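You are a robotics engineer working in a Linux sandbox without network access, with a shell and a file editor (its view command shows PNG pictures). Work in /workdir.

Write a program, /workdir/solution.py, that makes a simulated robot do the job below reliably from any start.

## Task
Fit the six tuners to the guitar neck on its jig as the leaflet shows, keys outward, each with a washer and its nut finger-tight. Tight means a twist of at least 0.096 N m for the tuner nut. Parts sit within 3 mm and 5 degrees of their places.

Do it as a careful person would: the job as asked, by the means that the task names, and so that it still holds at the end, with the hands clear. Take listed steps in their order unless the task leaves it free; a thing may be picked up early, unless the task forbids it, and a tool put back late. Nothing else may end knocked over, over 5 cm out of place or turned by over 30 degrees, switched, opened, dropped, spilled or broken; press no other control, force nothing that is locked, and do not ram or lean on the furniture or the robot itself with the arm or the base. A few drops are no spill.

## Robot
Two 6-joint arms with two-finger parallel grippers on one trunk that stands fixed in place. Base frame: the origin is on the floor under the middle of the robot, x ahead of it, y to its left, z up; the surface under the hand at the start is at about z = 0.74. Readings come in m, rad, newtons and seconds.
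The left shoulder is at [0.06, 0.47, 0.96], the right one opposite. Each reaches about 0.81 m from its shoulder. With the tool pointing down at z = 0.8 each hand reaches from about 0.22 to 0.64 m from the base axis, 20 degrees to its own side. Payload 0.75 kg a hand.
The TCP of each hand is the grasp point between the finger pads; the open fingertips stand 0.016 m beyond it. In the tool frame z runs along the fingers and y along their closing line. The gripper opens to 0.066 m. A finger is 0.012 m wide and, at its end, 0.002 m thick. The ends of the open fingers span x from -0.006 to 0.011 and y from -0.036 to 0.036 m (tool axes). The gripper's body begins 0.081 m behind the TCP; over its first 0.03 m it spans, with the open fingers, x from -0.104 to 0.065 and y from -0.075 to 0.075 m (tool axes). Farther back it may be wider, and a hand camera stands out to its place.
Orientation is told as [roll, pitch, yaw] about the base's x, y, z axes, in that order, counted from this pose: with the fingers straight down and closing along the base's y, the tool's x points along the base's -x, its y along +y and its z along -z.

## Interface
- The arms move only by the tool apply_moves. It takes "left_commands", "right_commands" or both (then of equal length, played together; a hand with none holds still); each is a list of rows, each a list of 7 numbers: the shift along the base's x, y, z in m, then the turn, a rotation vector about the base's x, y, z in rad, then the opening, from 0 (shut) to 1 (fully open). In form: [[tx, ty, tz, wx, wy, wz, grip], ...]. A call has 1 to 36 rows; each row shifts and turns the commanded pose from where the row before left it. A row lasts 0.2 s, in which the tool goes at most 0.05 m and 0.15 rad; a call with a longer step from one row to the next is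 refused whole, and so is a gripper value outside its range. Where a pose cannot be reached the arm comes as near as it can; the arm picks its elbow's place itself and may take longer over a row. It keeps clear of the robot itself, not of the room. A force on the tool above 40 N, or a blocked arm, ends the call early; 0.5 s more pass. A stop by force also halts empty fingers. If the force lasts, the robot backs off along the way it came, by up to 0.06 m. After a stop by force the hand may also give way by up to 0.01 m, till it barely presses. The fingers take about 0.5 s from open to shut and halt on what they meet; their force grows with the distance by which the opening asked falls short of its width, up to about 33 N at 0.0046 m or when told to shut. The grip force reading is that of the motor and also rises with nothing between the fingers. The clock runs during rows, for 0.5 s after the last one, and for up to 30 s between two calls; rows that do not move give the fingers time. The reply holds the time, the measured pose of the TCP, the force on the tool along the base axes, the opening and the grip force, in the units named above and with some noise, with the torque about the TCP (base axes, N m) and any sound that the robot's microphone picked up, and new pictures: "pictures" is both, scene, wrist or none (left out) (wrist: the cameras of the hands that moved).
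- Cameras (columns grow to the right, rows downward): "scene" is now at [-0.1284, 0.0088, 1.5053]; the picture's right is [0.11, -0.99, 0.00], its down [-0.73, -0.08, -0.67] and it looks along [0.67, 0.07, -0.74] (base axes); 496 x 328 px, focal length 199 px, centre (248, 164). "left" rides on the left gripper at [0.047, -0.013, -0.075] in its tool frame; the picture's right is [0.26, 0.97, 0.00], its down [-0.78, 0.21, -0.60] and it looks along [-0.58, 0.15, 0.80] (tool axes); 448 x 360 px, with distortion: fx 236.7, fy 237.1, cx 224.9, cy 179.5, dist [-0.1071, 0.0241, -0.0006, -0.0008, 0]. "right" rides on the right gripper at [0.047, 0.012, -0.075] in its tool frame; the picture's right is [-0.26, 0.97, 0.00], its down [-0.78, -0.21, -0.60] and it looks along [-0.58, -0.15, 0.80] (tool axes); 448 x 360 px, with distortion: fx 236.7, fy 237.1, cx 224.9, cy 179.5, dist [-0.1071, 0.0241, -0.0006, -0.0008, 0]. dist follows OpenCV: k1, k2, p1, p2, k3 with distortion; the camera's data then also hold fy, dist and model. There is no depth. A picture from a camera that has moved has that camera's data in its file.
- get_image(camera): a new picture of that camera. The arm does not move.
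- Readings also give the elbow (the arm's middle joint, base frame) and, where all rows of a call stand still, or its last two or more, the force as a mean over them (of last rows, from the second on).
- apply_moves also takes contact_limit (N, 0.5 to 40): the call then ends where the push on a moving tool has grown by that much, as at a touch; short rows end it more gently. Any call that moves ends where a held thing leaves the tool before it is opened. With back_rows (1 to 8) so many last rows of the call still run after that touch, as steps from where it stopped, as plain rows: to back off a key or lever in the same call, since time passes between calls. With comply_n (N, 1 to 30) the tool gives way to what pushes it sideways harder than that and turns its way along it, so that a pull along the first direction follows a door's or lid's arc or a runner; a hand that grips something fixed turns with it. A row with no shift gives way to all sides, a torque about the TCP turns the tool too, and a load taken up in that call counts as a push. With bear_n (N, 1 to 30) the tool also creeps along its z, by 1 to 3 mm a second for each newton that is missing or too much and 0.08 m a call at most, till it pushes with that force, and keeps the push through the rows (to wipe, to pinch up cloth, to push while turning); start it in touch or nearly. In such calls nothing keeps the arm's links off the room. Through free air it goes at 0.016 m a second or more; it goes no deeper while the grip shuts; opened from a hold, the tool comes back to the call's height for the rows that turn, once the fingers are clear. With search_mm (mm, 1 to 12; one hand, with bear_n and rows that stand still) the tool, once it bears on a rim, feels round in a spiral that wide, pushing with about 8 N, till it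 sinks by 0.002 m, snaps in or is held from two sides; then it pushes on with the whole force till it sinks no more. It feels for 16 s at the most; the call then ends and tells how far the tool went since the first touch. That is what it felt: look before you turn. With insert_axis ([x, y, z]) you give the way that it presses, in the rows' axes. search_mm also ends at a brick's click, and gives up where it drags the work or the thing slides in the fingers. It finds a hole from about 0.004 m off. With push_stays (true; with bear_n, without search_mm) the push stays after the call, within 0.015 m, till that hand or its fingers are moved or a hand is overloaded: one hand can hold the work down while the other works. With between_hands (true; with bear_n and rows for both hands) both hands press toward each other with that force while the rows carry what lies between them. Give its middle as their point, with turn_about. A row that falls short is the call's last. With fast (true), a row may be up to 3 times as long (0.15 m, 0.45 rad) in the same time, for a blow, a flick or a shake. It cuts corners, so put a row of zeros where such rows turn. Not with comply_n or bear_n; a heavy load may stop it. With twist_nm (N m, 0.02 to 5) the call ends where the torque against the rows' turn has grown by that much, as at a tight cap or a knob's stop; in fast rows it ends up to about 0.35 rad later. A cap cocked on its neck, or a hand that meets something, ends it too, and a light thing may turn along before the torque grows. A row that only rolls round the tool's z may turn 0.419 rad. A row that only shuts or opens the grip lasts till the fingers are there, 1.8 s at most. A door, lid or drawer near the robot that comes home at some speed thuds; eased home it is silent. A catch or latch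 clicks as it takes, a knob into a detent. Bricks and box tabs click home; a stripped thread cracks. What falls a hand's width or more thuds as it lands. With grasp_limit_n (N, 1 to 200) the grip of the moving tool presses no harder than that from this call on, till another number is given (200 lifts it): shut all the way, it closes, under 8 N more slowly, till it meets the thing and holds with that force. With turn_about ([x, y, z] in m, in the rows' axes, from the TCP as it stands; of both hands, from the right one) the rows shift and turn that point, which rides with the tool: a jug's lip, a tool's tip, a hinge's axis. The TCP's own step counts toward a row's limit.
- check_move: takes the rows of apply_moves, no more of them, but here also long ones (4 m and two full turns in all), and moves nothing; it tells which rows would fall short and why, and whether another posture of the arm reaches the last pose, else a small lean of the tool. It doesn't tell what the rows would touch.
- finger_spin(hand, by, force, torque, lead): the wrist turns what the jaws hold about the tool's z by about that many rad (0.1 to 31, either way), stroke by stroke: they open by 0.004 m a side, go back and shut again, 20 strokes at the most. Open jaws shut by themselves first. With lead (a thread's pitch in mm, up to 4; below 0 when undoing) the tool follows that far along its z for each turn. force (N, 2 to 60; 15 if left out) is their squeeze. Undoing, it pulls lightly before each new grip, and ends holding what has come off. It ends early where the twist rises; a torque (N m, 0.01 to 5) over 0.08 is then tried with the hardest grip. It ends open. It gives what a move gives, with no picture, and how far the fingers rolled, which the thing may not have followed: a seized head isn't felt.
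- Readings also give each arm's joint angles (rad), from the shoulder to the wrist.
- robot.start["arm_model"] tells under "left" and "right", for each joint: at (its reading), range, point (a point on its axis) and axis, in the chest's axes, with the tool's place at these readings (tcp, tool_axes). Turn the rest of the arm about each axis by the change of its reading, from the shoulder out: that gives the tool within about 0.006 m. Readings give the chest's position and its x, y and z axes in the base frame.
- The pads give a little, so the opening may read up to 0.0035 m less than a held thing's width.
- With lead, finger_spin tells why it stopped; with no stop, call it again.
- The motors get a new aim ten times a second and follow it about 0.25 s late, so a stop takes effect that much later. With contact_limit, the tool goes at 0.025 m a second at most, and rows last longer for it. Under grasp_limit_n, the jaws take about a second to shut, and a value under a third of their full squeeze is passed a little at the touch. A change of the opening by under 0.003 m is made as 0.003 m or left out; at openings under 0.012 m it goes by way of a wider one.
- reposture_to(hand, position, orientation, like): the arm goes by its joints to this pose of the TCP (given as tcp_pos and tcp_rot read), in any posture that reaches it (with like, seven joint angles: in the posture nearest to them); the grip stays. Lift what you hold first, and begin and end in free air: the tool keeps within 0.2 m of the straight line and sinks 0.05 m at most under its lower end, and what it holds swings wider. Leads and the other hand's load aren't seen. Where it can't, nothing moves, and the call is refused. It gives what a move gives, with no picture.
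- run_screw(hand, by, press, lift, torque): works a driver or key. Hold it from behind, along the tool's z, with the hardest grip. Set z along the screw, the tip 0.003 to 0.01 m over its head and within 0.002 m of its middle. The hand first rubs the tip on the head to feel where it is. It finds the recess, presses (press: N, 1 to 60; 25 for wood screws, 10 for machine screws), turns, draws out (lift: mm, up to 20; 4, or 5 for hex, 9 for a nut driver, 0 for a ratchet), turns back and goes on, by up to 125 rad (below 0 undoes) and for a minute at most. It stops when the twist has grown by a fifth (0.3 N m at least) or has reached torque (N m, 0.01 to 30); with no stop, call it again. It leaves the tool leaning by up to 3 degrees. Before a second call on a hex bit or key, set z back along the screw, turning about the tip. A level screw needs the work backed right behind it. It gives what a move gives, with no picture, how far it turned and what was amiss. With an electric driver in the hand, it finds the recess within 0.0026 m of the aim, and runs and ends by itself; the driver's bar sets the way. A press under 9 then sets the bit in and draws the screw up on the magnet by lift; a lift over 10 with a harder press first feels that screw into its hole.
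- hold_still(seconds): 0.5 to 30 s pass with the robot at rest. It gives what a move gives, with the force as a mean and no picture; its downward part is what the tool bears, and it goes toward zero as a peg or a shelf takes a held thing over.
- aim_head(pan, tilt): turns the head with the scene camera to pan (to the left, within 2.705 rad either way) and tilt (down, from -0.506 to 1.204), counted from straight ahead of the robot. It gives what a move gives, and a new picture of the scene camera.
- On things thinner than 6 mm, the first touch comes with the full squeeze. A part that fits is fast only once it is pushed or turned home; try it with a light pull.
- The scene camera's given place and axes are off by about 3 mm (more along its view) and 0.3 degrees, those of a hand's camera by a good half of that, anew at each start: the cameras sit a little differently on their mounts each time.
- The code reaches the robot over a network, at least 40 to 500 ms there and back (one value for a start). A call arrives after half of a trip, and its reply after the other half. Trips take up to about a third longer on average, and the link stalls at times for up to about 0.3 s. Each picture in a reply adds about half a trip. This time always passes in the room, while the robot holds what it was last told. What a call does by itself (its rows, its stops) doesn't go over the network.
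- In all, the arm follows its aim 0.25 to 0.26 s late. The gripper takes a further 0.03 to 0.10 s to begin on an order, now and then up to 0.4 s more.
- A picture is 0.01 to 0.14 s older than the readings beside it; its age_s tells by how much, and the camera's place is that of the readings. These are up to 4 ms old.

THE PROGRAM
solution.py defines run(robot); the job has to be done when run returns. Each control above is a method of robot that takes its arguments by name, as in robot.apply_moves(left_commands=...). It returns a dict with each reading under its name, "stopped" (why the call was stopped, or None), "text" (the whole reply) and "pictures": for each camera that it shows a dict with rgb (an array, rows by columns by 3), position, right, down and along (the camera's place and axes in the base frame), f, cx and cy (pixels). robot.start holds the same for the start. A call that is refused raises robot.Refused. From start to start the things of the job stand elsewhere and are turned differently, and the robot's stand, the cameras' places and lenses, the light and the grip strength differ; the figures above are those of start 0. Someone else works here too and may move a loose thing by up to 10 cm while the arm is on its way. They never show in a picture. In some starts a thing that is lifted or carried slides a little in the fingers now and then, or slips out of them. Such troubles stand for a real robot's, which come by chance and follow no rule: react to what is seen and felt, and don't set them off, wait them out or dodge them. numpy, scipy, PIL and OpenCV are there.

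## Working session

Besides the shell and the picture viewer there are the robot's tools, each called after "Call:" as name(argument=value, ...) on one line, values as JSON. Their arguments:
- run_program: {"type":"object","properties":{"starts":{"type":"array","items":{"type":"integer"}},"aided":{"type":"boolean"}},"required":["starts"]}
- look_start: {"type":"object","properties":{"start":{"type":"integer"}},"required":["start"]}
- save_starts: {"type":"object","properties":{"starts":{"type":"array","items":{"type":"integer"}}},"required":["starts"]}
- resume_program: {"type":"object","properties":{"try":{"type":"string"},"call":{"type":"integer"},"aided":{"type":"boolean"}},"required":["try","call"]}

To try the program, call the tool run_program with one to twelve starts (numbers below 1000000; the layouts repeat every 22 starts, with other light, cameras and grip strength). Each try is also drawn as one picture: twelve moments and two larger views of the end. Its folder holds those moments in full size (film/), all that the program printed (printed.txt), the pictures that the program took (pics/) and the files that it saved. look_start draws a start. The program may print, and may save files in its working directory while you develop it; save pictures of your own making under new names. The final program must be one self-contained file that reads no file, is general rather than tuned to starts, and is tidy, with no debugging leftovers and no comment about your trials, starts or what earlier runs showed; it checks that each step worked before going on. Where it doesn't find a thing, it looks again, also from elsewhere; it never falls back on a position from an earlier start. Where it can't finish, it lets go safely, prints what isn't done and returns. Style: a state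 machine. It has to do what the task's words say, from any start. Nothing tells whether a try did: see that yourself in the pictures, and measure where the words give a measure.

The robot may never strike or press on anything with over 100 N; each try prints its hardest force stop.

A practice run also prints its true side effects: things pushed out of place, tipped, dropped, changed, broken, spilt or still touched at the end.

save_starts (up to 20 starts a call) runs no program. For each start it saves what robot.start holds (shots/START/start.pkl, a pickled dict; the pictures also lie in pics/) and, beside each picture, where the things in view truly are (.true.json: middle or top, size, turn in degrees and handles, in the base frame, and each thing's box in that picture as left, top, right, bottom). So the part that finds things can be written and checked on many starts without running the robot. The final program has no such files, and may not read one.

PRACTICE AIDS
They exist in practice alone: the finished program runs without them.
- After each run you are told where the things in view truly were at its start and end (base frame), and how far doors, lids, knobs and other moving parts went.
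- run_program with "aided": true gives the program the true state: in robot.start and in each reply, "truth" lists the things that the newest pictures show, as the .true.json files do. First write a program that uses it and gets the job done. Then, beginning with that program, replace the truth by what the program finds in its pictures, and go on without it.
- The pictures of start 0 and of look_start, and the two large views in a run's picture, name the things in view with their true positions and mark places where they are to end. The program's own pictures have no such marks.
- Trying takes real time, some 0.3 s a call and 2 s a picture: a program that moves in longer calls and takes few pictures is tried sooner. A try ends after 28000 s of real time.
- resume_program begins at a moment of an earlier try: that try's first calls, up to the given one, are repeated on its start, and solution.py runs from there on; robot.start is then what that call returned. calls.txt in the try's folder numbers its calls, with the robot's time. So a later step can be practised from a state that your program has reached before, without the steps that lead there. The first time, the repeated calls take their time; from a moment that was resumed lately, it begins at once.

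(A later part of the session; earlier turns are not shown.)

```bash
cd /workdir/dev; cat src/00_base.py src/05_gripper.py src/10_hand.py
```

```text
"""Fit six tuners, washers and nuts to a guitar neck on its jig."""

import cv2
import numpy as np
from scipy.ndimage import map_coordinates
from scipy.optimize import least_squares
from scipy.spatial import ConvexHull
from scipy.spatial.transform import Rotation

MM = 0.001
DEG = np.pi / 180
UP = np.array([0.0, 0.0, 1.0])
TABLE = 0.74


class Trouble(Exception):
    """A step could not be carried out."""


class Lost(Trouble):
    """The part is no longer between the fingers."""


# ---------------------------------------------------------------- geometry

def norm(v, axis=None):
    return np.linalg.norm(v, axis=axis)


def unit(v):
    return v / np.maximum(np.linalg.norm(v, axis=-1, keepdims=True), 1e-12)


def wrap(angle, period=2 * np.pi):
    return (angle + period / 2) % period - period / 2


def rot_z(a):
    c, s = np.cos(a), np.sin(a)
    return np.array([[c, -s, 0], [s, c, 0], [0, 0, 1.0]])


def rot_y(a):
    c, s = np.cos(a), np.sin(a)
    return np.array([[c, 0, s], [0, 1.0, 0], [-s, 0, c]])


def rot(vector):
    return cv2.Rodrigues(np.asarray(vector, float))[0]


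def rotvec(matrix):
    return Rotation.from_matrix(matrix).as_rotvec()


def frame(R=np.eye(3), p=(0, 0, 0)):
    T = np.eye(4)
    T[:3, :3], T[:3, 3] = R, p
    return T


def flat(p, yaw=0.0):
    return frame(rot_z(yaw), p)


def inverse(T):
    return frame(T[:3, :3].T, -T[:3, :3].T @ T[:3, 3])


def place(T, points):
    return np.asarray(points, float) @ T[:3, :3].T + T[:3, 3]


def moved(T, shift):
    T = T.copy()
    T[..., :3, 3] += shift
    return T


def raised(T, height):
    return moved(T, UP * height)


def turned(T, R, about):
    return frame(R @ T[:3, :3], about + R @ (T[:3, 3] - about))


def yaw_of(T):
    return np.arctan2(T[1, 0], T[0, 0])


def heading(T):
    """A tool pose's yaw, whatever its lean."""
    return np.arctan2(-T[0, 1], T[1, 1])


def tilt_of(T):
    return np.arccos(np.clip(T[2, 2], -1, 1))


def angle_between(A, B):
    return norm(rotvec(A[:3, :3] @ B[:3, :3].T))


def between(start, goal, step=0.02):
    """Poses along the straight line from start to goal, the start left out."""
    shift, turn = goal[:3, 3] - start[:3, 3], rotvec(goal[:3, :3] @ start[:3, :3].T)
    count = int(max(norm(shift) / step, norm(turn) / 0.1) + 0.99)
    return [frame(rot(turn * k) @ start[:3, :3], start[:3, 3] + shift * k) for k in np.arange(1, count + 1) / max(count, 1)]


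def attitude(yaw, lean):
    """Tool axes; a positive lean turns the hand camera towards looking straight down."""
    return rot_z(yaw) @ rot_y(np.pi + lean)


def tool_at(point, R, held=(0, 0, 0)):
    """The tool pose with axes R that puts the tool-frame point `held` at `point`."""
    return frame(R, np.asarray(point) - R @ np.asarray(held, float))


def rectangle(x0, x1, y0, y1):
    return np.array([[x0, y0], [x1, y0], [x1, y1], [x0, y1]])


def circle(centre, radius, count):
    """Points, tangents and outward normals round a level circle."""
    angles = np.arange(count) * 2 * np.pi / count
    normals = np.c_[np.cos(angles), np.sin(angles), np.zeros(count)]
    return np.asarray(centre) + normals * radius, np.cross(UP, normals), normals


def polygon(corners, z, spacing, trim=0.12):
    """Points, tangents and outward normals along an anticlockwise polygon at the level z."""
    corners = np.c_[np.asarray(corners, float), np.full(len(corners), z)]
    points, tangents = [], []
    for a, b in zip(corners, np.roll(corners, -1, 0)):
        ks = np.linspace(trim, 1 - trim, max(int(norm(b - a) / spacing), 2))[:, None]
        points.append(a + (b - a) * ks)
        tangents.append(np.tile(unit(b - a), (len(ks), 1)))
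    tangents = np.vstack(tangents)
    return np.vstack(points), tangents, np.cross(tangents, UP)


def joined(parts):
    return [np.vstack(column) for column in zip(*parts)]


def prism(corners, z0, z1):
    return np.array([[x, y, z] for x, y in np.asarray(corners)[:, :2] for z in (z0, z1)])


def cylinder(radius, z0, z1):
    return prism(circle((0, 0, 0), radius, 12)[0], z0, z1)


def lattice(xs, ys, zs):
    return np.stack(np.meshgrid(xs, ys, zs, indexing="ij"), -1).reshape(-1, 3)


def steps(low, high, step):
    return np.linspace(low, high, int(np.ceil((high - low) / step)) + 1)


# ---------------------------------------------------------------- the gripper's shape (tool frame)

TIP_X, TIP_Z = (-0.0025, 0.0094), 0.0152
PAD = np.array([0.0034, 0, 0.0092])
FULL_OPENING, FULL_GRIP = 0.066, 200
HAND_BODY = [prism(rectangle(-0.035, 0.035, -0.080, 0.080), -0.2, -0.060),
             prism(rectangle(0.030, 0.067, -0.040, 0.040), -0.105, -0.075),
             prism(rectangle(-0.110, -0.030, -0.040, 0.040), -0.145, -0.092)]


def tips_at(point, yaw, lean):
    """The tool pose with the pads either side of the upright through the point, and the fingers' lowest corner level with it."""
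    return tool_at(point + UP * 0.006 * (np.cos(lean) + abs(np.sin(lean))), attitude(yaw, lean), PAD)


def finger_hull(side, opening):
    half = opening / 2
    corners = []
    for back, low, high, thick in ((0, 0, 0, 0.003), (0.02, -0.0072, 0.0035, 0.0115), (0.045, -0.0165, 0.011, 0.024),
                                   (0.066, -0.0245, 0.019, 0.045)):
        corners += [[x, side * (half + y), TIP_Z - back]
                    for x in (TIP_X[0] + low, TIP_X[1] + high) for y in (0.109 * back, thick)]
    return np.array(corners)


class Shape:
    """The gripper at one opening, as convex solids."""

    def __init__(self, opening):
        solids = [finger_hull(-1, opening), finger_hull(1, opening), *HAND_BODY]
        self.corners = np.vstack(solids)
        self.faces = [np.unique(ConvexHull(solid).equations.round(6), axis=0) for solid in solids]

    def lowest(self, T):
        return place(T, self.corners)[:, 2].min()

    def clearance(self, T, points):
        """The least gap to the table and to the given points; negative where they overlap."""
        local = place(inverse(T), points)
        local = local[(np.abs(local - [-0.02, 0, -0.09]) < [0.105, 0.095, 0.125]).all(1)]
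        gaps = [(local @ faces[:, :3].T + faces[:, 3]).max(1).min(initial=0.015) for faces in self.faces]
        return min(self.lowest(T) - TABLE, *gaps)


OPEN_HAND = Shape(FULL_OPENING)


# ---------------------------------------------------------------- arms

UPPER_ARM, FOREARM, WRIST_TO_TCP = 0.30594, 0.300, 0.1997
CREEP = 0.07
STIFFNESS = np.array([43, 265, 227, 10.4, 37.1, 10.4])
STAND_FRONT, STAND_TOP = 0.167, 0.824
LEAFLET_SIZE, LEAFLET_SLOPE = (0.21, 0.265), 0.45
CLEAR_LEVEL = TABLE + 0.075


class Hand:
    """One arm: its kinematics, its calibration and moves that allow for joint friction.

    `joints` are the angles as the motors read them; poses are true ones, with the calibration
    applied. `slack` is how far each joint's aim is ahead of the joint.
    """

    def __init__(self, robot, name):
        self.robot, self.name = robot, name
        start = robot.start
        self.shoulder = np.add(start["arm_model"][name]["point"][1], start["chest position"])
        self.offsets, self.shift, self.tip = np.zeros(6), np.zeros(3), np.zeros(3)
        self.slack = np.zeros(6)
        self.grip = 1.0
        self.leaflet = None
        self.note(start)
        self.given_mount = inverse(self.forward(self.joints)) @ camera_pose(start["pictures"][name])
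        self.mount = self.given_mount

    def forward(self, q):
        upper = rot_z(q[0]) @ rot_y(q[1])
        fore = upper @ rot_y(q[2])
        R = fore @ rot_z(q[3]) @ rot_y(q[4]) @ rot_z(q[5])
        return frame(R, self.shoulder + UPPER_ARM * upper[:, 2] + FOREARM * fore[:, 2] + WRIST_TO_TCP * R[:, 2])

    def backward(self, T):
        """The joint angles for a pose, or for each of a stack of poses."""
        x, y, z = np.moveaxis(T[..., :3, 3] - WRIST_TO_TCP * T[..., :3, 2] - self.shoulder, -1, 0)
        elbow = np.arccos(np.clip((x * x + y * y + z * z - UPPER_ARM ** 2 - FOREARM ** 2) / (2 * UPPER_ARM * FOREARM), -1, 1))
        waist = np.arctan2(y, x)
        lift = np.arctan2(np.hypot(x, y), z) - np.arctan2(FOREARM * np.sin(elbow), UPPER_ARM + FOREARM * np.cos(elbow))
        fore = Rotation.from_euler("ZY", np.stack([waist, lift + elbow], -1).reshape(-1, 2)).inv().as_matrix()
        M = fore.reshape(T[..., :3, :3].shape) @ T[..., :3, :3]
        return np.stack([waist, lift, elbow, np.arctan2(M[..., 1, 2], M[..., 0, 2]), np.arccos(np.clip(M[..., 2, 2], -1, 1)),
                         np.arctan2(M[..., 2, 1], -M[..., 2, 0])], -1)

    def jacobian(self, q):
        upper = rot_z(q[0]) @ rot_y(q[1])
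        fore = upper @ rot_y(q[2])
        T = self.forward(q)
        elbow = self.shoulder + UPPER_ARM * upper[:, 2]
        wrist = elbow + FOREARM * fore[:, 2]
        axes = np.array([UP, upper[:, 1], upper[:, 1], fore[:, 2], (fore @ rot_z(q[3]))[:, 1], T[:3, 2]])
        arms = T[:3, 3] - np.array([self.shoulder, self.shoulder, elbow, wrist, wrist, wrist])
        return np.vstack([np.cross(axes, arms).T, axes.T])

    def pose_at(self, q):
        return moved(self.forward(q + self.offsets), self.shift) @ flat(self.tip)

    def joints_for(self, T):
        return self.backward(moved(T @ flat(-self.tip), -self.shift)) - self.offsets

    @property
    def pose(self):
        return self.pose_at(self.joints)

    def margin(self, T):
        """How far (roughly in rad) a pose, or each of a stack, lies inside the arm's range."""
        waist, lift, elbow, twist, bend, roll = np.moveaxis(self.joints_for(T), -1, 0)
        span = UPPER_ARM * np.sin(lift) + FOREARM * np.sin(lift + elbow)
        return np.min([elbow - 0.42, (1.4 - lift) * 2, (span - 0.2) * 8, 2.95 - np.abs(roll), 1.9 - np.abs(twist),
                       bend - 0.27, 2.05 - bend, 1.0 - waist * np.sign(self.shoulder[1])], axis=0)

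    def friction(self, q):
        return np.array([6.3, 6.0 + 9.5 * np.sin(max(q[1], 0)), 8.3, 2.2, 2.2, 5.2]) * 0.001

    def aim_for(self, q, slack):
        """The commanded pose that holds the joints at q against gravity."""
        span = UPPER_ARM * np.sin(q[1]) + FOREARM * np.sin(q[1] + q[2])
        return self.forward(q + slack + [0, -0.045 * span, 0, 0, 0, 0])

    def note(self, reply):
        R = Rotation.from_euler("xyz", reply[self.name + "_tcp_rot"]).as_matrix() @ rot_y(np.pi)
        self.joints = self.backward(frame(R, reply[self.name + "_tcp_pos"]))
        self.opening = reply[self.name + "_opening"]
        self.reply = reply
        return reply

    def send(self, rows, **options):
        rows = np.array(rows, float)
        rows[:, :6] = np.diff(np.round(np.cumsum(rows[:, :6], 0), 4), axis=0, prepend=0)
        for first in range(0, len(rows), 36):
            chunk = rows[first:first + 36].tolist()
            reply = self.note(self.robot.apply_moves(**{self.name + "_commands": chunk}, **options))
            if reply["stopped"]:
                self.slack = np.zeros(6)
                if "left the tool" in reply["stopped"]:
                    raise Lost("a part slipped out of the fingers")
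                if "torque grew" not in reply["stopped"]:
                    raise Trouble("the hand met something")
                break
        return reply

    def rows_through(self, poses, pace=1.0, since=None):
        """Rows that take the tool through the poses, with each joint's friction taken up ahead.

        While something holds the tool back, the rows must go on from the pose last asked for, `since`.
        """
        q, rows = self.joints if since is None else self.joints_for(since), []
        aim = self.aim_for(q, self.slack)
        for T in poses:
            target = self.joints_for(T)
            limit = self.friction(target) * 0.9
            self.slack = np.clip(self.slack + 6 * (target - q), -limit, limit)
            new = self.aim_for(target, self.slack)
            shift, turn = new[:3, 3] - aim[:3, 3], rotvec(new[:3, :3] @ aim[:3, :3].T)
            parts = int(max(norm(shift) / (0.045 * pace), norm(turn) / (0.145 * pace))) + 1
            rows += [[*shift / parts, *turn / parts, self.grip]] * parts
            q, aim = target, new
        return rows

    def follow(self, poses, pace=1.0, since=None, **options):
        return self.send(self.rows_through(poses, pace, since), **options)

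    def go(self, goal, step=0.02, **options):
        """Go to the goal in a straight line."""
        return self.follow(between(self.pose, goal, step) or [goal], **options)

    def allows(self, T):
        """Whether the robot would let the tool go from here to the pose."""
        aim, new = self.aim_for(self.joints, self.slack), self.aim_for(self.joints_for(T), 0)
        row = [*(new - aim)[:3, 3], *rotvec(new[:3, :3] @ aim[:3, :3].T), self.grip]
        return "short" not in self.robot.check_move(**{self.name + "_commands": [np.round(row, 4).tolist()]})["text"]

    def swing(self, start, goal):
        """Poses from start to goal: the wrist goes straight and the hand's joints turn evenly."""
        a, b = self.joints_for(start), self.joints_for(goal)
        wrists = [T[:3, 3] - WRIST_TO_TCP * T[:3, 2] for T in (start, goal)]
        count = int(max(norm(goal[:3, 3] - start[:3, 3]) / 0.035, (norm((b - a)[3:]) + abs(b[0] - a[0])) / 0.125)) + 1
        poses = []
        for k in np.arange(1, count + 1) / count:
            T = self.pose_at(a + (b - a) * k)
            T[:3, 3] = wrists[0] + (wrists[1] - wrists[0]) * k + WRIST_TO_TCP * T[:3, 2]
            T[2, 3] = start[2, 3] + (goal[2, 3] - start[2, 3]) * k
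            poses.append(T)
        return poses

    def keep_off(self, T, height):
        """The pose lifted over the height and over the robot's stand, and drawn back from the leaflet."""
        T = raised(T, max(height - OPEN_HAND.lowest(T), 0))
        if self.leaflet is not None:
            x, y, z = place(inverse(self.leaflet) @ T, OPEN_HAND.corners).T
            depth = (x - LEAFLET_SLOPE * z + 0.02)[(np.abs(y) < LEAFLET_SIZE[0] + 0.03) & (z < LEAFLET_SIZE[1] + 0.03)]
            T = moved(T, -self.leaflet[:3, 0] * depth.max(initial=0))
        x, _, z = place(T, OPEN_HAND.corners).T
        return raised(T, (STAND_TOP + 0.02 - z[x < STAND_FRONT + 0.02]).max(initial=0))

    def travel(self, goal, height=CLEAR_LEVEL, **options):
        """Rise until the gripper is over the height, cross over and come down on the goal."""
        here = self.pose
        top, over = self.keep_off(here, height), self.keep_off(goal, height)
        poses = between(here, top) + [self.keep_off(T, height) for T in self.swing(top, over)] + between(over, goal, 0.012)
        return self.follow(poses, **options)

    def point_jacobian(self, held):
        J = self.jacobian(self.joints)
        return J[:3] + np.cross(J[3:].T, self.pose[:3, :3] @ held).T

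    def give(self, held):
        """The matrix that turns a force on the tool-frame point into how far the soft joints let it yield."""
        J = self.point_jacobian(held)
        return J / STIFFNESS @ J.T

    def nudge(self, shift, held=(0, 0, 0), **options):
        """One small straight step, sized so that the tool-frame point `held` moves by `shift` in spite of friction."""
        q, to_point = self.joints, self.point_jacobian(held)
        to_joints, limit = np.linalg.inv(self.jacobian(q))[:, :3], self.friction(q) * 0.92

        def motion(step):
            lead = self.slack + to_joints @ step
            return lead - np.clip(lead, -limit, limit) * (1 - CREEP)

        step = np.array(shift, float)
        for _ in range(80):
            step += 0.6 * (shift - to_point @ motion(step))
        step = np.round(step * min(1, 0.03 / max(norm(step), 1e-9)), 4)
        lead, expected = self.slack + to_joints @ step, motion(step)
        reply = self.send([[*step, 0, 0, 0, self.grip]], **options)
        if not reply["stopped"]:
            self.slack = np.clip(lead - 0.65 * expected - 0.35 * (self.joints - q), -limit, limit)
        return reply

    def press(self, force, held, way):
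        """Aim so far beyond the tool-frame point that, going its way, it pushes on what it meets with about this force."""
        q, J, to_joints = self.joints, self.point_jacobian(held), np.linalg.inv(self.jacobian(self.joints))[:, :3]
        friction = self.friction(q) * 0.92 * np.clip(to_joints @ way * 10, -1, 1)
        step = np.round(self.give(held) @ force + J @ (friction - self.slack), 4)
        parts = int(norm(step) / 0.012) + 1
        self.send([[*step / parts, 0, 0, 0, self.grip]] * parts)
        self.slack = self.slack + to_joints @ step - (self.joints - q)

    def error(self, goal, held):
        return place(goal, held) - place(self.pose, held)

    def settle(self, goal, held=(0, 0, 0), across=0.4 * MM, height=0.8 * MM, angle=0.7 * DEG, tries=14):
        """Bring the tool-frame point `held` to where the goal pose has it."""
        for _ in range(3):
            if angle_between(goal, self.pose) > angle:
                self.go(goal)
        for _ in range(tries):
            e = self.error(goal, held)
            if norm(e[:2]) < across and abs(e[2]) < height:
                return True
            if abs(e[2]) < height / 2:
                e[2] = 0
            self.nudge(e * 0.9, held)
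        return False

    def straddle(self, goal, width, tolerance):
        """Settle with the jaws narrowed round a part. Moving them shakes the joints, so the place is checked after that."""
        for k in range(8):
            self.settle(goal, PAD, across=0.5 * MM, height=0.7 * MM, angle=1.5 * DEG if k == 0 else np.pi, tries=8)
            self.set_opening(width + (0.0045, 0.008)[k % 2])
            if (np.abs(self.error(goal, PAD) @ rot_z(heading(goal))) < tolerance).all():
                break

    def set_opening(self, width, **options):
        self.grip = float(np.clip(width / FULL_OPENING, 0, 1))
        return self.send([[0, 0, 0, 0, 0, 0, self.grip]], **options)

    def look(self):
        """A picture from the hand camera, with the camera's calibrated pose."""
        picture = self.robot.get_image(camera=self.name)["pictures"][self.name]
        self.joints = self.backward(camera_pose(picture) @ inverse(self.given_mount))
        return View(picture, self)
```

```bash
cd /workdir/dev; cat src/20_view.py src/30_fingers_plate.py src/40_tuner.py
```

```text
# ---------------------------------------------------------------- pictures

def camera_pose(picture):
    u, _, vt = np.linalg.svd(np.array([picture["right"], picture["down"], picture["along"]], float).T)
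    return frame(u @ vt, picture["position"])


def sample(image, uv):
    if image.ndim == 3:
        return np.stack([sample(channel, uv) for channel in cv2.split(image)], -1)
    return map_coordinates(image, [uv[..., 1], uv[..., 0]], order=1, cval=np.nan)


class View:
    """A picture together with its camera's pose and lens."""

    def __init__(self, picture, hand=None):
        self.rgb = picture["rgb"].astype(np.float32)
        self.red, self.green, self.blue = cv2.split(self.rgb)
        self.grey = self.rgb.mean(2)
        self.focal = np.array([picture["f"], picture.get("fy", picture["f"])])
        self.centre = np.array([picture["cx"], picture["cy"]])
        self.lens = np.array(picture.get("dist", np.zeros(5)), float)
        self.hidden = np.zeros(self.grey.shape, np.uint8)
        self.pose = camera_pose(picture)
        if hand:
            self.joints, self.opening, self.tool = hand.joints, hand.opening, hand.pose
            self.pose = self.tool @ hand.mount
            for side in (-1, 1):
                self.hide(place(self.tool, finger_hull(side, self.opening)), 2)

    @property
    def eye(self):
        return self.pose[:3, 3]

    def project(self, points):
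        local = (np.asarray(points) - self.eye) @ self.pose[:3, :3]
        depth = np.maximum(local[..., 2], MM)
        x, y = local[..., 0] / depth, local[..., 1] / depth
        r2 = np.minimum(x * x + y * y, 3)
        k1, k2, p1, p2, k3 = self.lens
        gain = 1 + r2 * (k1 + r2 * (k2 + r2 * k3))
        return np.stack([x * gain + 2 * p1 * x * y + p2 * (r2 + 2 * x * x),
                         y * gain + p1 * (r2 + 2 * y * y) + 2 * p2 * x * y], -1) * self.focal + self.centre

    def at_height(self, uv, z):
        """Where the rays through the pixels meet the level z."""
        matrix = np.array([[self.focal[0], 0, self.centre[0]], [0, self.focal[1], self.centre[1]], [0, 0, 1]])
        xy = cv2.undistortPoints(np.asarray(uv, float).reshape(-1, 1, 2), matrix, self.lens).reshape(-1, 2)
        rays = np.c_[xy, np.ones(len(xy))] @ self.pose[:3, :3].T
        return self.eye + rays * ((z - self.eye[2]) / np.minimum(rays[:, 2], -1e-3))[:, None]

    def silhouette(self, points, margin=0):
        mask = np.zeros_like(self.hidden)
        hull = cv2.convexHull(np.round(np.clip(self.project(points), -2000, 2000) * 8).astype(np.int32))
        cv2.fillConvexPoly(mask, hull, 1, shift=3)
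        return cv2.dilate(mask, np.ones((2 * margin + 1,) * 2, np.uint8)) if margin else mask

    def hide(self, points, margin=0):
        """Leave out the part of the picture that a convex body covers."""
        self.hidden |= self.silhouette(points, margin)

    def open_at(self, uv):
        return sample(self.hidden.astype(np.float32), uv) < 0.01

    def plan(self, image, T, half, step):
        """The image as seen from above on the xy plane of T; NaN where it is hidden."""
        xs, ys = (np.arange(-round(h / step), round(h / step) + 1) * step for h in half)
        grid = np.stack(np.meshgrid(xs, ys, [0.0], indexing="ij"), -1)[:, :, 0]
        uv = self.project(place(T, grid))
        return np.where(self.open_at(uv), sample(image, uv), np.nan)


class Edges:
    """Points on a thing's outline, across which a grey image brightens along `normals`, or a colour image changes."""

    def __init__(self, image, points, tangents, normals, step, weight=1.0, check=None):
        self.image, self.points, self.tangents, self.normals = image, points, tangents, normals
        self.step, self.weight, self.check = step, weight, check

    def measure(self, view, T, radius):
        """Search the picture across each projected point for the edge; gives the hits."""
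        uv = view.project(place(T, self.points))
        along = unit(view.project(place(T, self.points + self.tangents * 1e-4)) - uv)
        across = along[:, ::-1] * [1, -1]
        outward = view.project(place(T, self.points + self.normals * 1e-4)) - uv
        across *= np.sign((outward * across).sum(1))[:, None]
        offsets = np.arange(-radius - 1.5, radius + 1.51, 0.5)
        profile = sample(self.image, uv[:, None] + across[:, None] * offsets[:, None])
        rise = profile[:, 4:] - profile[:, :-4]
        rise = np.nan_to_num(norm(rise, 2) if rise.ndim == 3 else rise, nan=-999)
        best = np.clip(rise.argmax(1), 1, rise.shape[1] - 2)
        before, peak, after = (rise[np.arange(len(rise)), best + k] for k in (-1, 0, 1))
        offset = offsets[best + 2] + 0.25 * (before - after) / np.minimum(before - 2 * peak + after, -1e-6)
        good = (peak > self.step) & (peak >= np.maximum(before, after)) & (np.minimum(before, after) > -900)
        hits = uv + across * np.where(good, offset, 0)[:, None]
        visible = view.open_at(uv)
        good &= visible & view.open_at(hits)
        if self.check:
            good &= self.check(hits, across)
        return self.points[good], hits[good], across[good], np.full(good.sum(), self.weight), visible.sum()


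class Fit:
    """The pose at which a thing's outline matches a picture, near a guess with the given spread along `axes`."""

    def __init__(self, view, outline, guess, spread, radii=(6, 4, 2.5, 1.5), axes=np.eye(3)):
        x = np.zeros(6)

        def pose(x):
            return frame(rot(axes @ x[3:]) @ guess[:3, :3], guess[:3, 3] + axes @ x[:3])

        def misses(x):
            return ((view.project(place(pose(x), points)) - hits) * across).sum(1)

        for radius in radii:
            found = [edges.measure(view, pose(x), radius) for edges in outline(view, pose(x))]
            points, hits, across, weights = (np.concatenate([f[k] for f in found]) for k in range(4))
            scale = max(0.4, radius / 4)
            for _ in range(4):
                miss = misses(x)
                J = np.stack([(misses(x + 1e-6 * e) - miss) / 1e-6 for e in np.eye(6)], 1)
                w = weights / (1 + (miss / scale) ** 2) / (2 * scale) ** 2
                information = J.T @ (J * w[:, None])
                x = x - np.linalg.solve(information + np.diag(spread ** -2), J.T @ (w * miss) + x / spread ** 2)
        self.pose = pose(x)
        self.count = int((np.abs(misses(x)) < 0.8).sum())
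        self.share = self.count / max(sum(f[4] for f in found), 1)


def best_fit(view, outline, guesses, freedom):
    return max((Fit(view, outline, guess, freedom, (3, 2, 1.5, 1.5)) for guess in guesses), key=lambda fit: fit.count)


def around(guess, reach, step=1.5 * MM):
    """The guess shifted level over a round grid."""
    shifts = lattice(*[np.arange(-(reach // step), reach // step + 1) * step] * 2, [0])
    return [moved(guess, shift) for shift in shifts if norm(shift) < reach + step / 2]


def spread(across, height, tilt, yaw):
    return np.array([across * MM, across * MM, height * MM, tilt * DEG, tilt * DEG, yaw * DEG])


def facing(view, T, points, normals):
    """Which of the upright walls under these points the camera sees."""
    return ((place(inverse(T), view.eye) - points) * normals).sum(1) > 0


class Pattern:
    """What a level thing looks like from above: polygons that are bright (+), dark (-) or either (0)."""

    def __init__(self, step, *layers):
        self.step = step
        cells = np.ceil(np.abs(np.vstack([corners[:, :2] for corners, _ in layers])).max(0) / step).astype(int)
        self.half, values = cells * step, np.zeros(2 * cells + 1, np.float32)
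        for corners, value in layers:
            cv2.fillPoly(values, [np.round((corners[:, :2] / step + cells)[:, ::-1] * 8).astype(np.int32)], value, shift=3)
        self.values = np.where(values > 0, values / values[values > 0].sum(), values / -values[values < 0].sum())

    def search(self, view, image, guess, reach, yaws):
        """The best pose within reach of the guess, and how well it matches (up to 1)."""
        matches = []
        for yaw in yaws:
            T = guess @ flat((0, 0, 0), yaw * DEG)
            plan = np.ma.masked_invalid(view.plan(image, T, self.half + reach, self.step))
            plan = plan.filled(plan.mean() if plan.count() else 0).astype(np.float32)
            contrast, mean, power = (cv2.matchTemplate(values, weights / 2, cv2.TM_CCORR) for values, weights in
                                     ((plan, self.values), (plan, np.abs(self.values)), (plan ** 2, np.abs(self.values))))
            scores = contrast / np.sqrt(np.maximum(power - mean ** 2, 0) + 150)
            shift = np.unravel_index(scores.argmax(), scores.shape) - (np.array(scores.shape) - 1) / 2
            matches.append((T @ flat([*shift * self.step, 0]), float(scores.max())))
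        return max(matches, key=lambda match: match[1])


def grown(corners, margin):
    return corners + np.sign(corners - corners.mean(0)) * margin


def disc(centre, radius):
    return circle((*centre[:2], 0), radius, 16)[0]


def level(T, z):
    """The pose set upright at the height z."""
    return flat([*T[:2, 3], z], yaw_of(T))


# ---------------------------------------------------------------- the fingers in the picture

def finger_outline(view, _):
    back, across = np.linspace(0.002, 0.04, 14), np.linspace(0.2, 0.8, 7)
    (left, right), half, parts = (-0.002, 0.0074), view.opening / 2, []
    for side in (-1, 1):
        parts += [(np.c_[left - 0.3775 * back, side * (half + 0.109 * back), TIP_Z - back],
                   np.tile([0.3775, -side * 0.109, 1], (14, 1)), np.tile([-1, 0, 0], (14, 1))),
                  (np.c_[left + (right - left) * across, np.full(7, side * half), np.full(7, TIP_Z)],
                   np.tile([1, 0, 0], (7, 1)), np.tile([0, 0, 1], (7, 1))),
                  (np.c_[right + 0.0002 + 0.211 * back, side * (half + 0.0031 + 0.405 * back), TIP_Z - back][:7],
                   np.tile([-0.211, -side * 0.405, 1], (7, 1)), np.tile([0.3, side, 0], (7, 1)))]
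    return [Edges(view.rgb.max(2), *joined(parts), 10)]


# ---------------------------------------------------------------- the jig

PLATE_TOP, POCKET_DEPTH = 0.756, 0.004
PLATE = rectangle(-0.0431, 0.0431, -0.077, 0.073)
POCKET = rectangle(-0.01025, 0.01025, -0.0113, 0.0113)
SEATS = np.array([[x, y, 0] for y in (0.038, 0, -0.038) for x in (0.025, -0.025)])
JIG_POINTS = np.vstack([lattice(steps(-0.07, 0.07, 0.007), steps(-0.09, 0.085, 0.007), [-0.004]),
                        lattice(steps(-0.043, 0.043, 0.005), steps(-0.077, 0.073, 0.005), [0]),
                        lattice(steps(-0.048, 0.048, 0.008), steps(0.085, 0.56, 0.008), [-0.004]),
                        lattice(steps(-0.048, 0.048, 0.008), steps(0.48, 0.54, 0.008), [0.01, 0.03])])
PLATE_PATTERN = Pattern(MM, (grown(PLATE, 0.011), -1), (PLATE, 1), *[(POCKET + seat[:2], -3) for seat in SEATS])
LEAFLET_PATTERN = Pattern(4 * MM, (rectangle(-0.02, 0.02, -0.28, 0.28), -1), (rectangle(0, 0.02, -0.225, 0.225), 0),
                          (rectangle(0, 0.02, -0.205, 0.205), 1))


def is_red(view):
    return (view.red > 1.9 * view.green) & (view.red > 1.9 * view.blue) & (view.red > 60)


def plate_outline(view, T):
    parts = [polygon(PLATE, 0, 0.004, 0.03)]
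    for seat in SEATS:
        points, tangents, normals = polygon(POCKET + seat[:2], 0, 0.003)
        parts.append((points, tangents, -normals))
    points, tangents, normals = joined(parts)
    wall = facing(view, T, points, normals)
    redness, red = view.red - 1.45 * view.green, is_red(view).astype(np.float32)

    def red_inside(hits, across):
        return sample(red, hits + 3 * across) > 0.5

    return [Edges(redness, points[k], tangents[k], -normals[k], 12, weight, red_inside)
            for k, weight in ((~wall, 1.0), (wall, 0.01))]


def locate_plate(view, guess):
    """The plate's pose in a hand picture whose camera may be a few centimetres and degrees off."""
    rough, _ = PLATE_PATTERN.search(view, is_red(view) * 100.0, guess, 0.05, np.arange(-10, 11, 2.5))
    return Fit(view, plate_outline, rough, spread(20, 20, 8, 8), (12, 9, 6, 4, 2.5, 1.5, 1.5))


def find_leaflet(scene, plate):
    """The middle of the leaflet's lower edge, with x pointing to its back."""
    return LEAFLET_PATTERN.search(scene, scene.blue, level(moved(plate, [0.17, 0.2, 0]), TABLE), np.array([0.11, 0.2]),
                                  np.arange(-25, 26, 2))


def fit_mount(hand, views):
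    """The camera's place on the hand, from where the fingers show in its pictures."""
    view = views[0]
    view.rgb = np.sort([v.rgb for v in views], axis=0)[-2]
    view.hidden[:] = 0
    view.pose = hand.given_mount
    tries = [Fit(view, finger_outline, flat(shift), spread(6, 6, 0.15, 0.15), (12, 9, 6, 4, 2.5, 1.5))
             for shift in np.vstack([np.zeros(3), np.eye(3), -np.eye(3)]) * 0.003]
    fit = max(tries, key=lambda f: f.count)
    return inverse(fit.pose) @ hand.given_mount, fit.share


def calibrate(sightings, plate):
    """Solve for each arm's joint offsets and for the plate's pose.

    sightings: for each hand a list of (joints, the plate's pose in the camera frame).
    """
    hands = list(sightings)
    mounts = [hand.mount for hand in hands]
    prior = np.r_[[0.008, 0.008, 2 * DEG], np.tile(np.r_[[0.03, 0.015, 0.015, 0.08, 0.04, 0.04], [0.002] * 3,
                                                         [0.3 * MM] * 3, [0.2 * DEG] * 3], len(hands))]

    def apply(x):
        for hand, mount, own in zip(hands, mounts, x[3:].reshape(len(hands), -1)):
            hand.offsets, hand.shift, hand.tip = own[:6], own[6:9], own[9:12]
            hand.mount = turned(mount, rot(own[12:]), np.array([0, 0, TIP_Z]))
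        return moved(plate, [x[0], x[1], 0]) @ flat((0, 0, 0), x[2])

    def misses(x):
        T, out = apply(x), []
        for hand in hands:
            for joints, seen in sightings[hand]:
                S = hand.pose_at(joints) @ hand.mount @ seen
                out += [(S[:3, 3] - T[:3, 3]) / (0.4 * MM), rotvec(S[:3, :3] @ T[:3, :3].T) / (0.15 * DEG)]
        return np.concatenate(out + [x / prior])

    solution = least_squares(misses, np.zeros(len(prior)), x_scale=prior, loss="soft_l1", f_scale=2)
    return apply(solution.x), np.sqrt(np.mean(solution.fun ** 2))


# ---------------------------------------------------------------- the tuners
# A tuner's frame stands at the foot of its post, with the key along +x.

PINCH = np.array([0.003, 0, 0.008])
BODY, BODY_TOP = rectangle(-0.0096, 0.0096, -0.0106, 0.0106), 0.0114
BUSH_RADIUS, BUSH_TOP, POST_RADIUS, POST_TOP = 0.0049, 0.033, 0.0028, 0.0433
KEY_MIDDLE, KEY_TOP = 0.0307, 0.011
KEY = np.array([[KEY_MIDDLE + 0.0083 * np.sign(c) * abs(c) ** 0.725, 0.01055 * np.sign(s) * abs(s) ** 0.725]
                for c, s in circle((0, 0, 0), 1, 28)[0][:, :2]])
TUNER_BASE_POINTS = np.vstack([lattice(steps(-0.01, 0.01, 0.004), steps(-0.011, 0.011, 0.004), [0.012]),
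                               lattice(steps(0.022, 0.039, 0.004), steps(-0.0105, 0.0105, 0.004), [KEY_TOP])])
TUNER_POINTS = np.vstack([TUNER_BASE_POINTS, cylinder(BUSH_RADIUS, 0.018, 0.024), cylinder(BUSH_RADIUS, 0.028, BUSH_TOP),
                          cylinder(POST_RADIUS, 0.038, POST_TOP)])


def in_sight(view, T, points, solids, margin=1):
    """Which of the points lie clear of the solids' outlines in the picture."""
    cover = sum(view.silhouette(place(T, solid), margin) for solid in solids).astype(np.float32)
    return sample(cover, view.project(place(T, points))) < 0.01


def tuner_outline(view, T):
    points, tangents, normals = polygon(KEY, KEY_TOP, 1, 0.25)
    wall = facing(view, T, points, normals)
    parts = [((points, tangents, normals), ~wall, 1.0), ((points, tangents, normals), wall, 0.3),
             (polygon(BODY, BODY_TOP, 0.0015), True, 0.6)]
    solids = [cylinder(BUSH_RADIUS, BODY_TOP, BUSH_TOP), cylinder(POST_RADIUS, BUSH_TOP, POST_TOP),
              prism(rectangle(0.01, 0.0225, -0.002, 0.002), 0.007, 0.011)]
    edges = []
    for (points, tangents, normals), chosen, weight in parts:
        keep = chosen & in_sight(view, T, points, solids)
        edges.append(Edges(view.blue, points[keep], tangents[keep], -normals[keep], 10, weight))
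    return edges


def flanks(view, T, centre, radius, low, high):
    """The two lines along which the camera's rays graze an upright cylinder."""
    aside = np.cross(UP, unit((place(inverse(T), view.eye) - centre) * [1, 1, 0]))
    axis = centre + steps(low, high, 0.0007)[:, None] * UP
    return joined([(axis + side * radius, np.tile(UP, (len(axis), 1)), np.tile(side, (len(axis), 1))) for side in (aside, -aside)])


def post_edges(view, T, foot=np.zeros(3)):
    return joined([circle(foot + UP * POST_TOP, POST_RADIUS - 0.0004, 20), flanks(view, T, foot, POST_RADIUS, 0.036, POST_TOP - MM)])


def posts_outline(view, T):
    return [Edges(view.rgb, *joined([post_edges(view, T, seat - UP * POCKET_DEPTH) for seat in SEATS]), 14)]


def whole_tuner_outline(view, T):
    return tuner_outline(view, T) + [Edges(view.rgb, *post_edges(view, T), 14, 0.6)]


def tuner_in_hand(view, guess):
    """The pose of a tuner pinched by its bush; the pads leave it free only along their faces."""
    pads = np.c_[np.cross(view.tool[:3, 1], UP), view.tool[:3, 1], UP]
    freedom = np.r_[np.array([2, 0.2, 2]) * MM, np.array([0.4, 4, 6]) * DEG]
    pinch = place(view.tool, PINCH)
    loose = Fit(view, whole_tuner_outline, guess, freedom, (4, 3, 2, 1.5, 1.5), pads)
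    if loose.share > 0.6 and norm(loose.pose[:3, 3] - guess[:3, 3]) < 1.3 * MM and angle_between(loose.pose, guess) < 3.5 * DEG:
        return Fit(view, whole_tuner_outline, guess, spread(0.7, 0.2, 0.7, 2), (3, 2, 1.5, 1.5))
    guesses = [turned(raised(guess, drop * MM), rot(pads[:, 1] * swing * DEG) @ rot_z(yaw * DEG), pinch)
               for drop in (0, -4) for swing in (-10, 0, 10) for yaw in (-12, 0, 12)]
    return max([loose] + [Fit(view, whole_tuner_outline, T, freedom, (8, 5, 3, 2, 1.5), pads) for T in guesses],
               key=lambda fit: fit.share * np.sqrt(fit.count))


def post_likeness(view, T):
    """How much the picture shows an evenly coloured disc with a clear rim where the tuner's post should end."""
    step = 0.25 * MM
    plan = np.dstack([view.plan(channel, raised(T, POST_TOP), (0.0045, 0.0045), step) for channel in cv2.split(np.sqrt(view.rgb))])
    slopes = np.stack(np.gradient(np.nan_to_num(plan), axis=(0, 1)), -1)
    grid = np.moveaxis(np.mgrid[-14:15, -14:15], 0, -1) * step

    def mean(values, weights):
        return cv2.matchTemplate(values.astype(np.float32), (weights / weights.sum()).astype(np.float32), cv2.TM_CCORR)

    rough = mean(norm(norm(slopes, 3), 2), norm(grid, 2) < 1.7 * MM)
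    rim = [mean(norm(slopes @ way, 2), np.exp(-0.5 * (norm(grid - way * 2.55 * MM, 2) / step) ** 2))
           for way in circle((0, 0, 0), 1, 16)[0][:, :2]]
    return float((np.log(np.add(rim, 0.05)).mean(0) - np.log(rough + 0.08)).max())


def sits_flat(view, seat):
    """Whether the tuner stands upright in its pocket rather than with an edge on the rim."""
    fit = Fit(view, whole_tuner_outline, seat, spread(0.5, 0.3, 0.5, 1), (3, 2, 1.5, 1.5))
    trace("sits", fit.count, round(fit.share, 2), (fit.pose[:3, 3] - seat[:3, 3]) * 1e3, round(post_likeness(view, seat), 2))
    return fit.share > 0.45 and post_likeness(view, seat) > 0.25


def find_tuners(view):
    """Fits of the upright tuners that a hand picture shows well."""
    step, half = 0.0015, 0.3
    below = flat([*view.eye[:2], TABLE + KEY_TOP])
    plan = view.plan(view.blue, below, (half, half), step)
    light = np.log(np.nan_to_num(plan, nan=np.nanmedian(plan)) + 8).astype(np.float32)
    round_spot = cv2.getStructuringElement(cv2.MORPH_ELLIPSE, (9, 9))
    solid = cv2.morphologyEx(light, cv2.MORPH_OPEN, round_spot)
    raised_spots = cv2.morphologyEx(solid, cv2.MORPH_TOPHAT, cv2.getStructuringElement(cv2.MORPH_ELLIPSE, (19, 19)))
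    _, _, stats, centres = cv2.connectedComponentsWithStats((raised_spots > 0.35).astype(np.uint8))
    probes = np.array([[x, y, BODY_TOP] for x in (-0.007, 0, 0.007) for y in (-0.008, 0.008)]
                      + [[x, 0, KEY_TOP] for x in (0.013, 0.016, 0.019)])
    gaps = np.array([[x, y, KEY_TOP] for x in (0.014, 0.018) for y in (-0.009, -0.006, 0.006, 0.009)])
    fits = []
    for area, centre in zip(stats[1:, 4] * step ** 2, centres[1:]):
        key = place(below, [*(centre[::-1] * step - half), -KEY_TOP])
        if not 1.5e-4 < area < 6e-4 or norm(key[:2] - view.eye[:2]) > 1.6 * (view.eye[2] - TABLE):
            continue

        def contrast(T):
            on, off = (np.nan_to_num(sample(view.blue, view.project(place(T, p)))) for p in (probes, gaps))
            return np.sqrt(on).mean() - np.sqrt(off).mean()

        guess = max((flat(key, yaw) @ flat([-KEY_MIDDLE, 0, 0]) for yaw in np.arange(0, 360, 5) * DEG), key=contrast)
        fit = Fit(view, tuner_outline, guess, spread(4, 1.0, 0.3, 10), (3, 2.5, 1.5, 1.5))
        if fit.share > 0.66 and fit.count > 42:
            fits.append(fit)
    return fits
```

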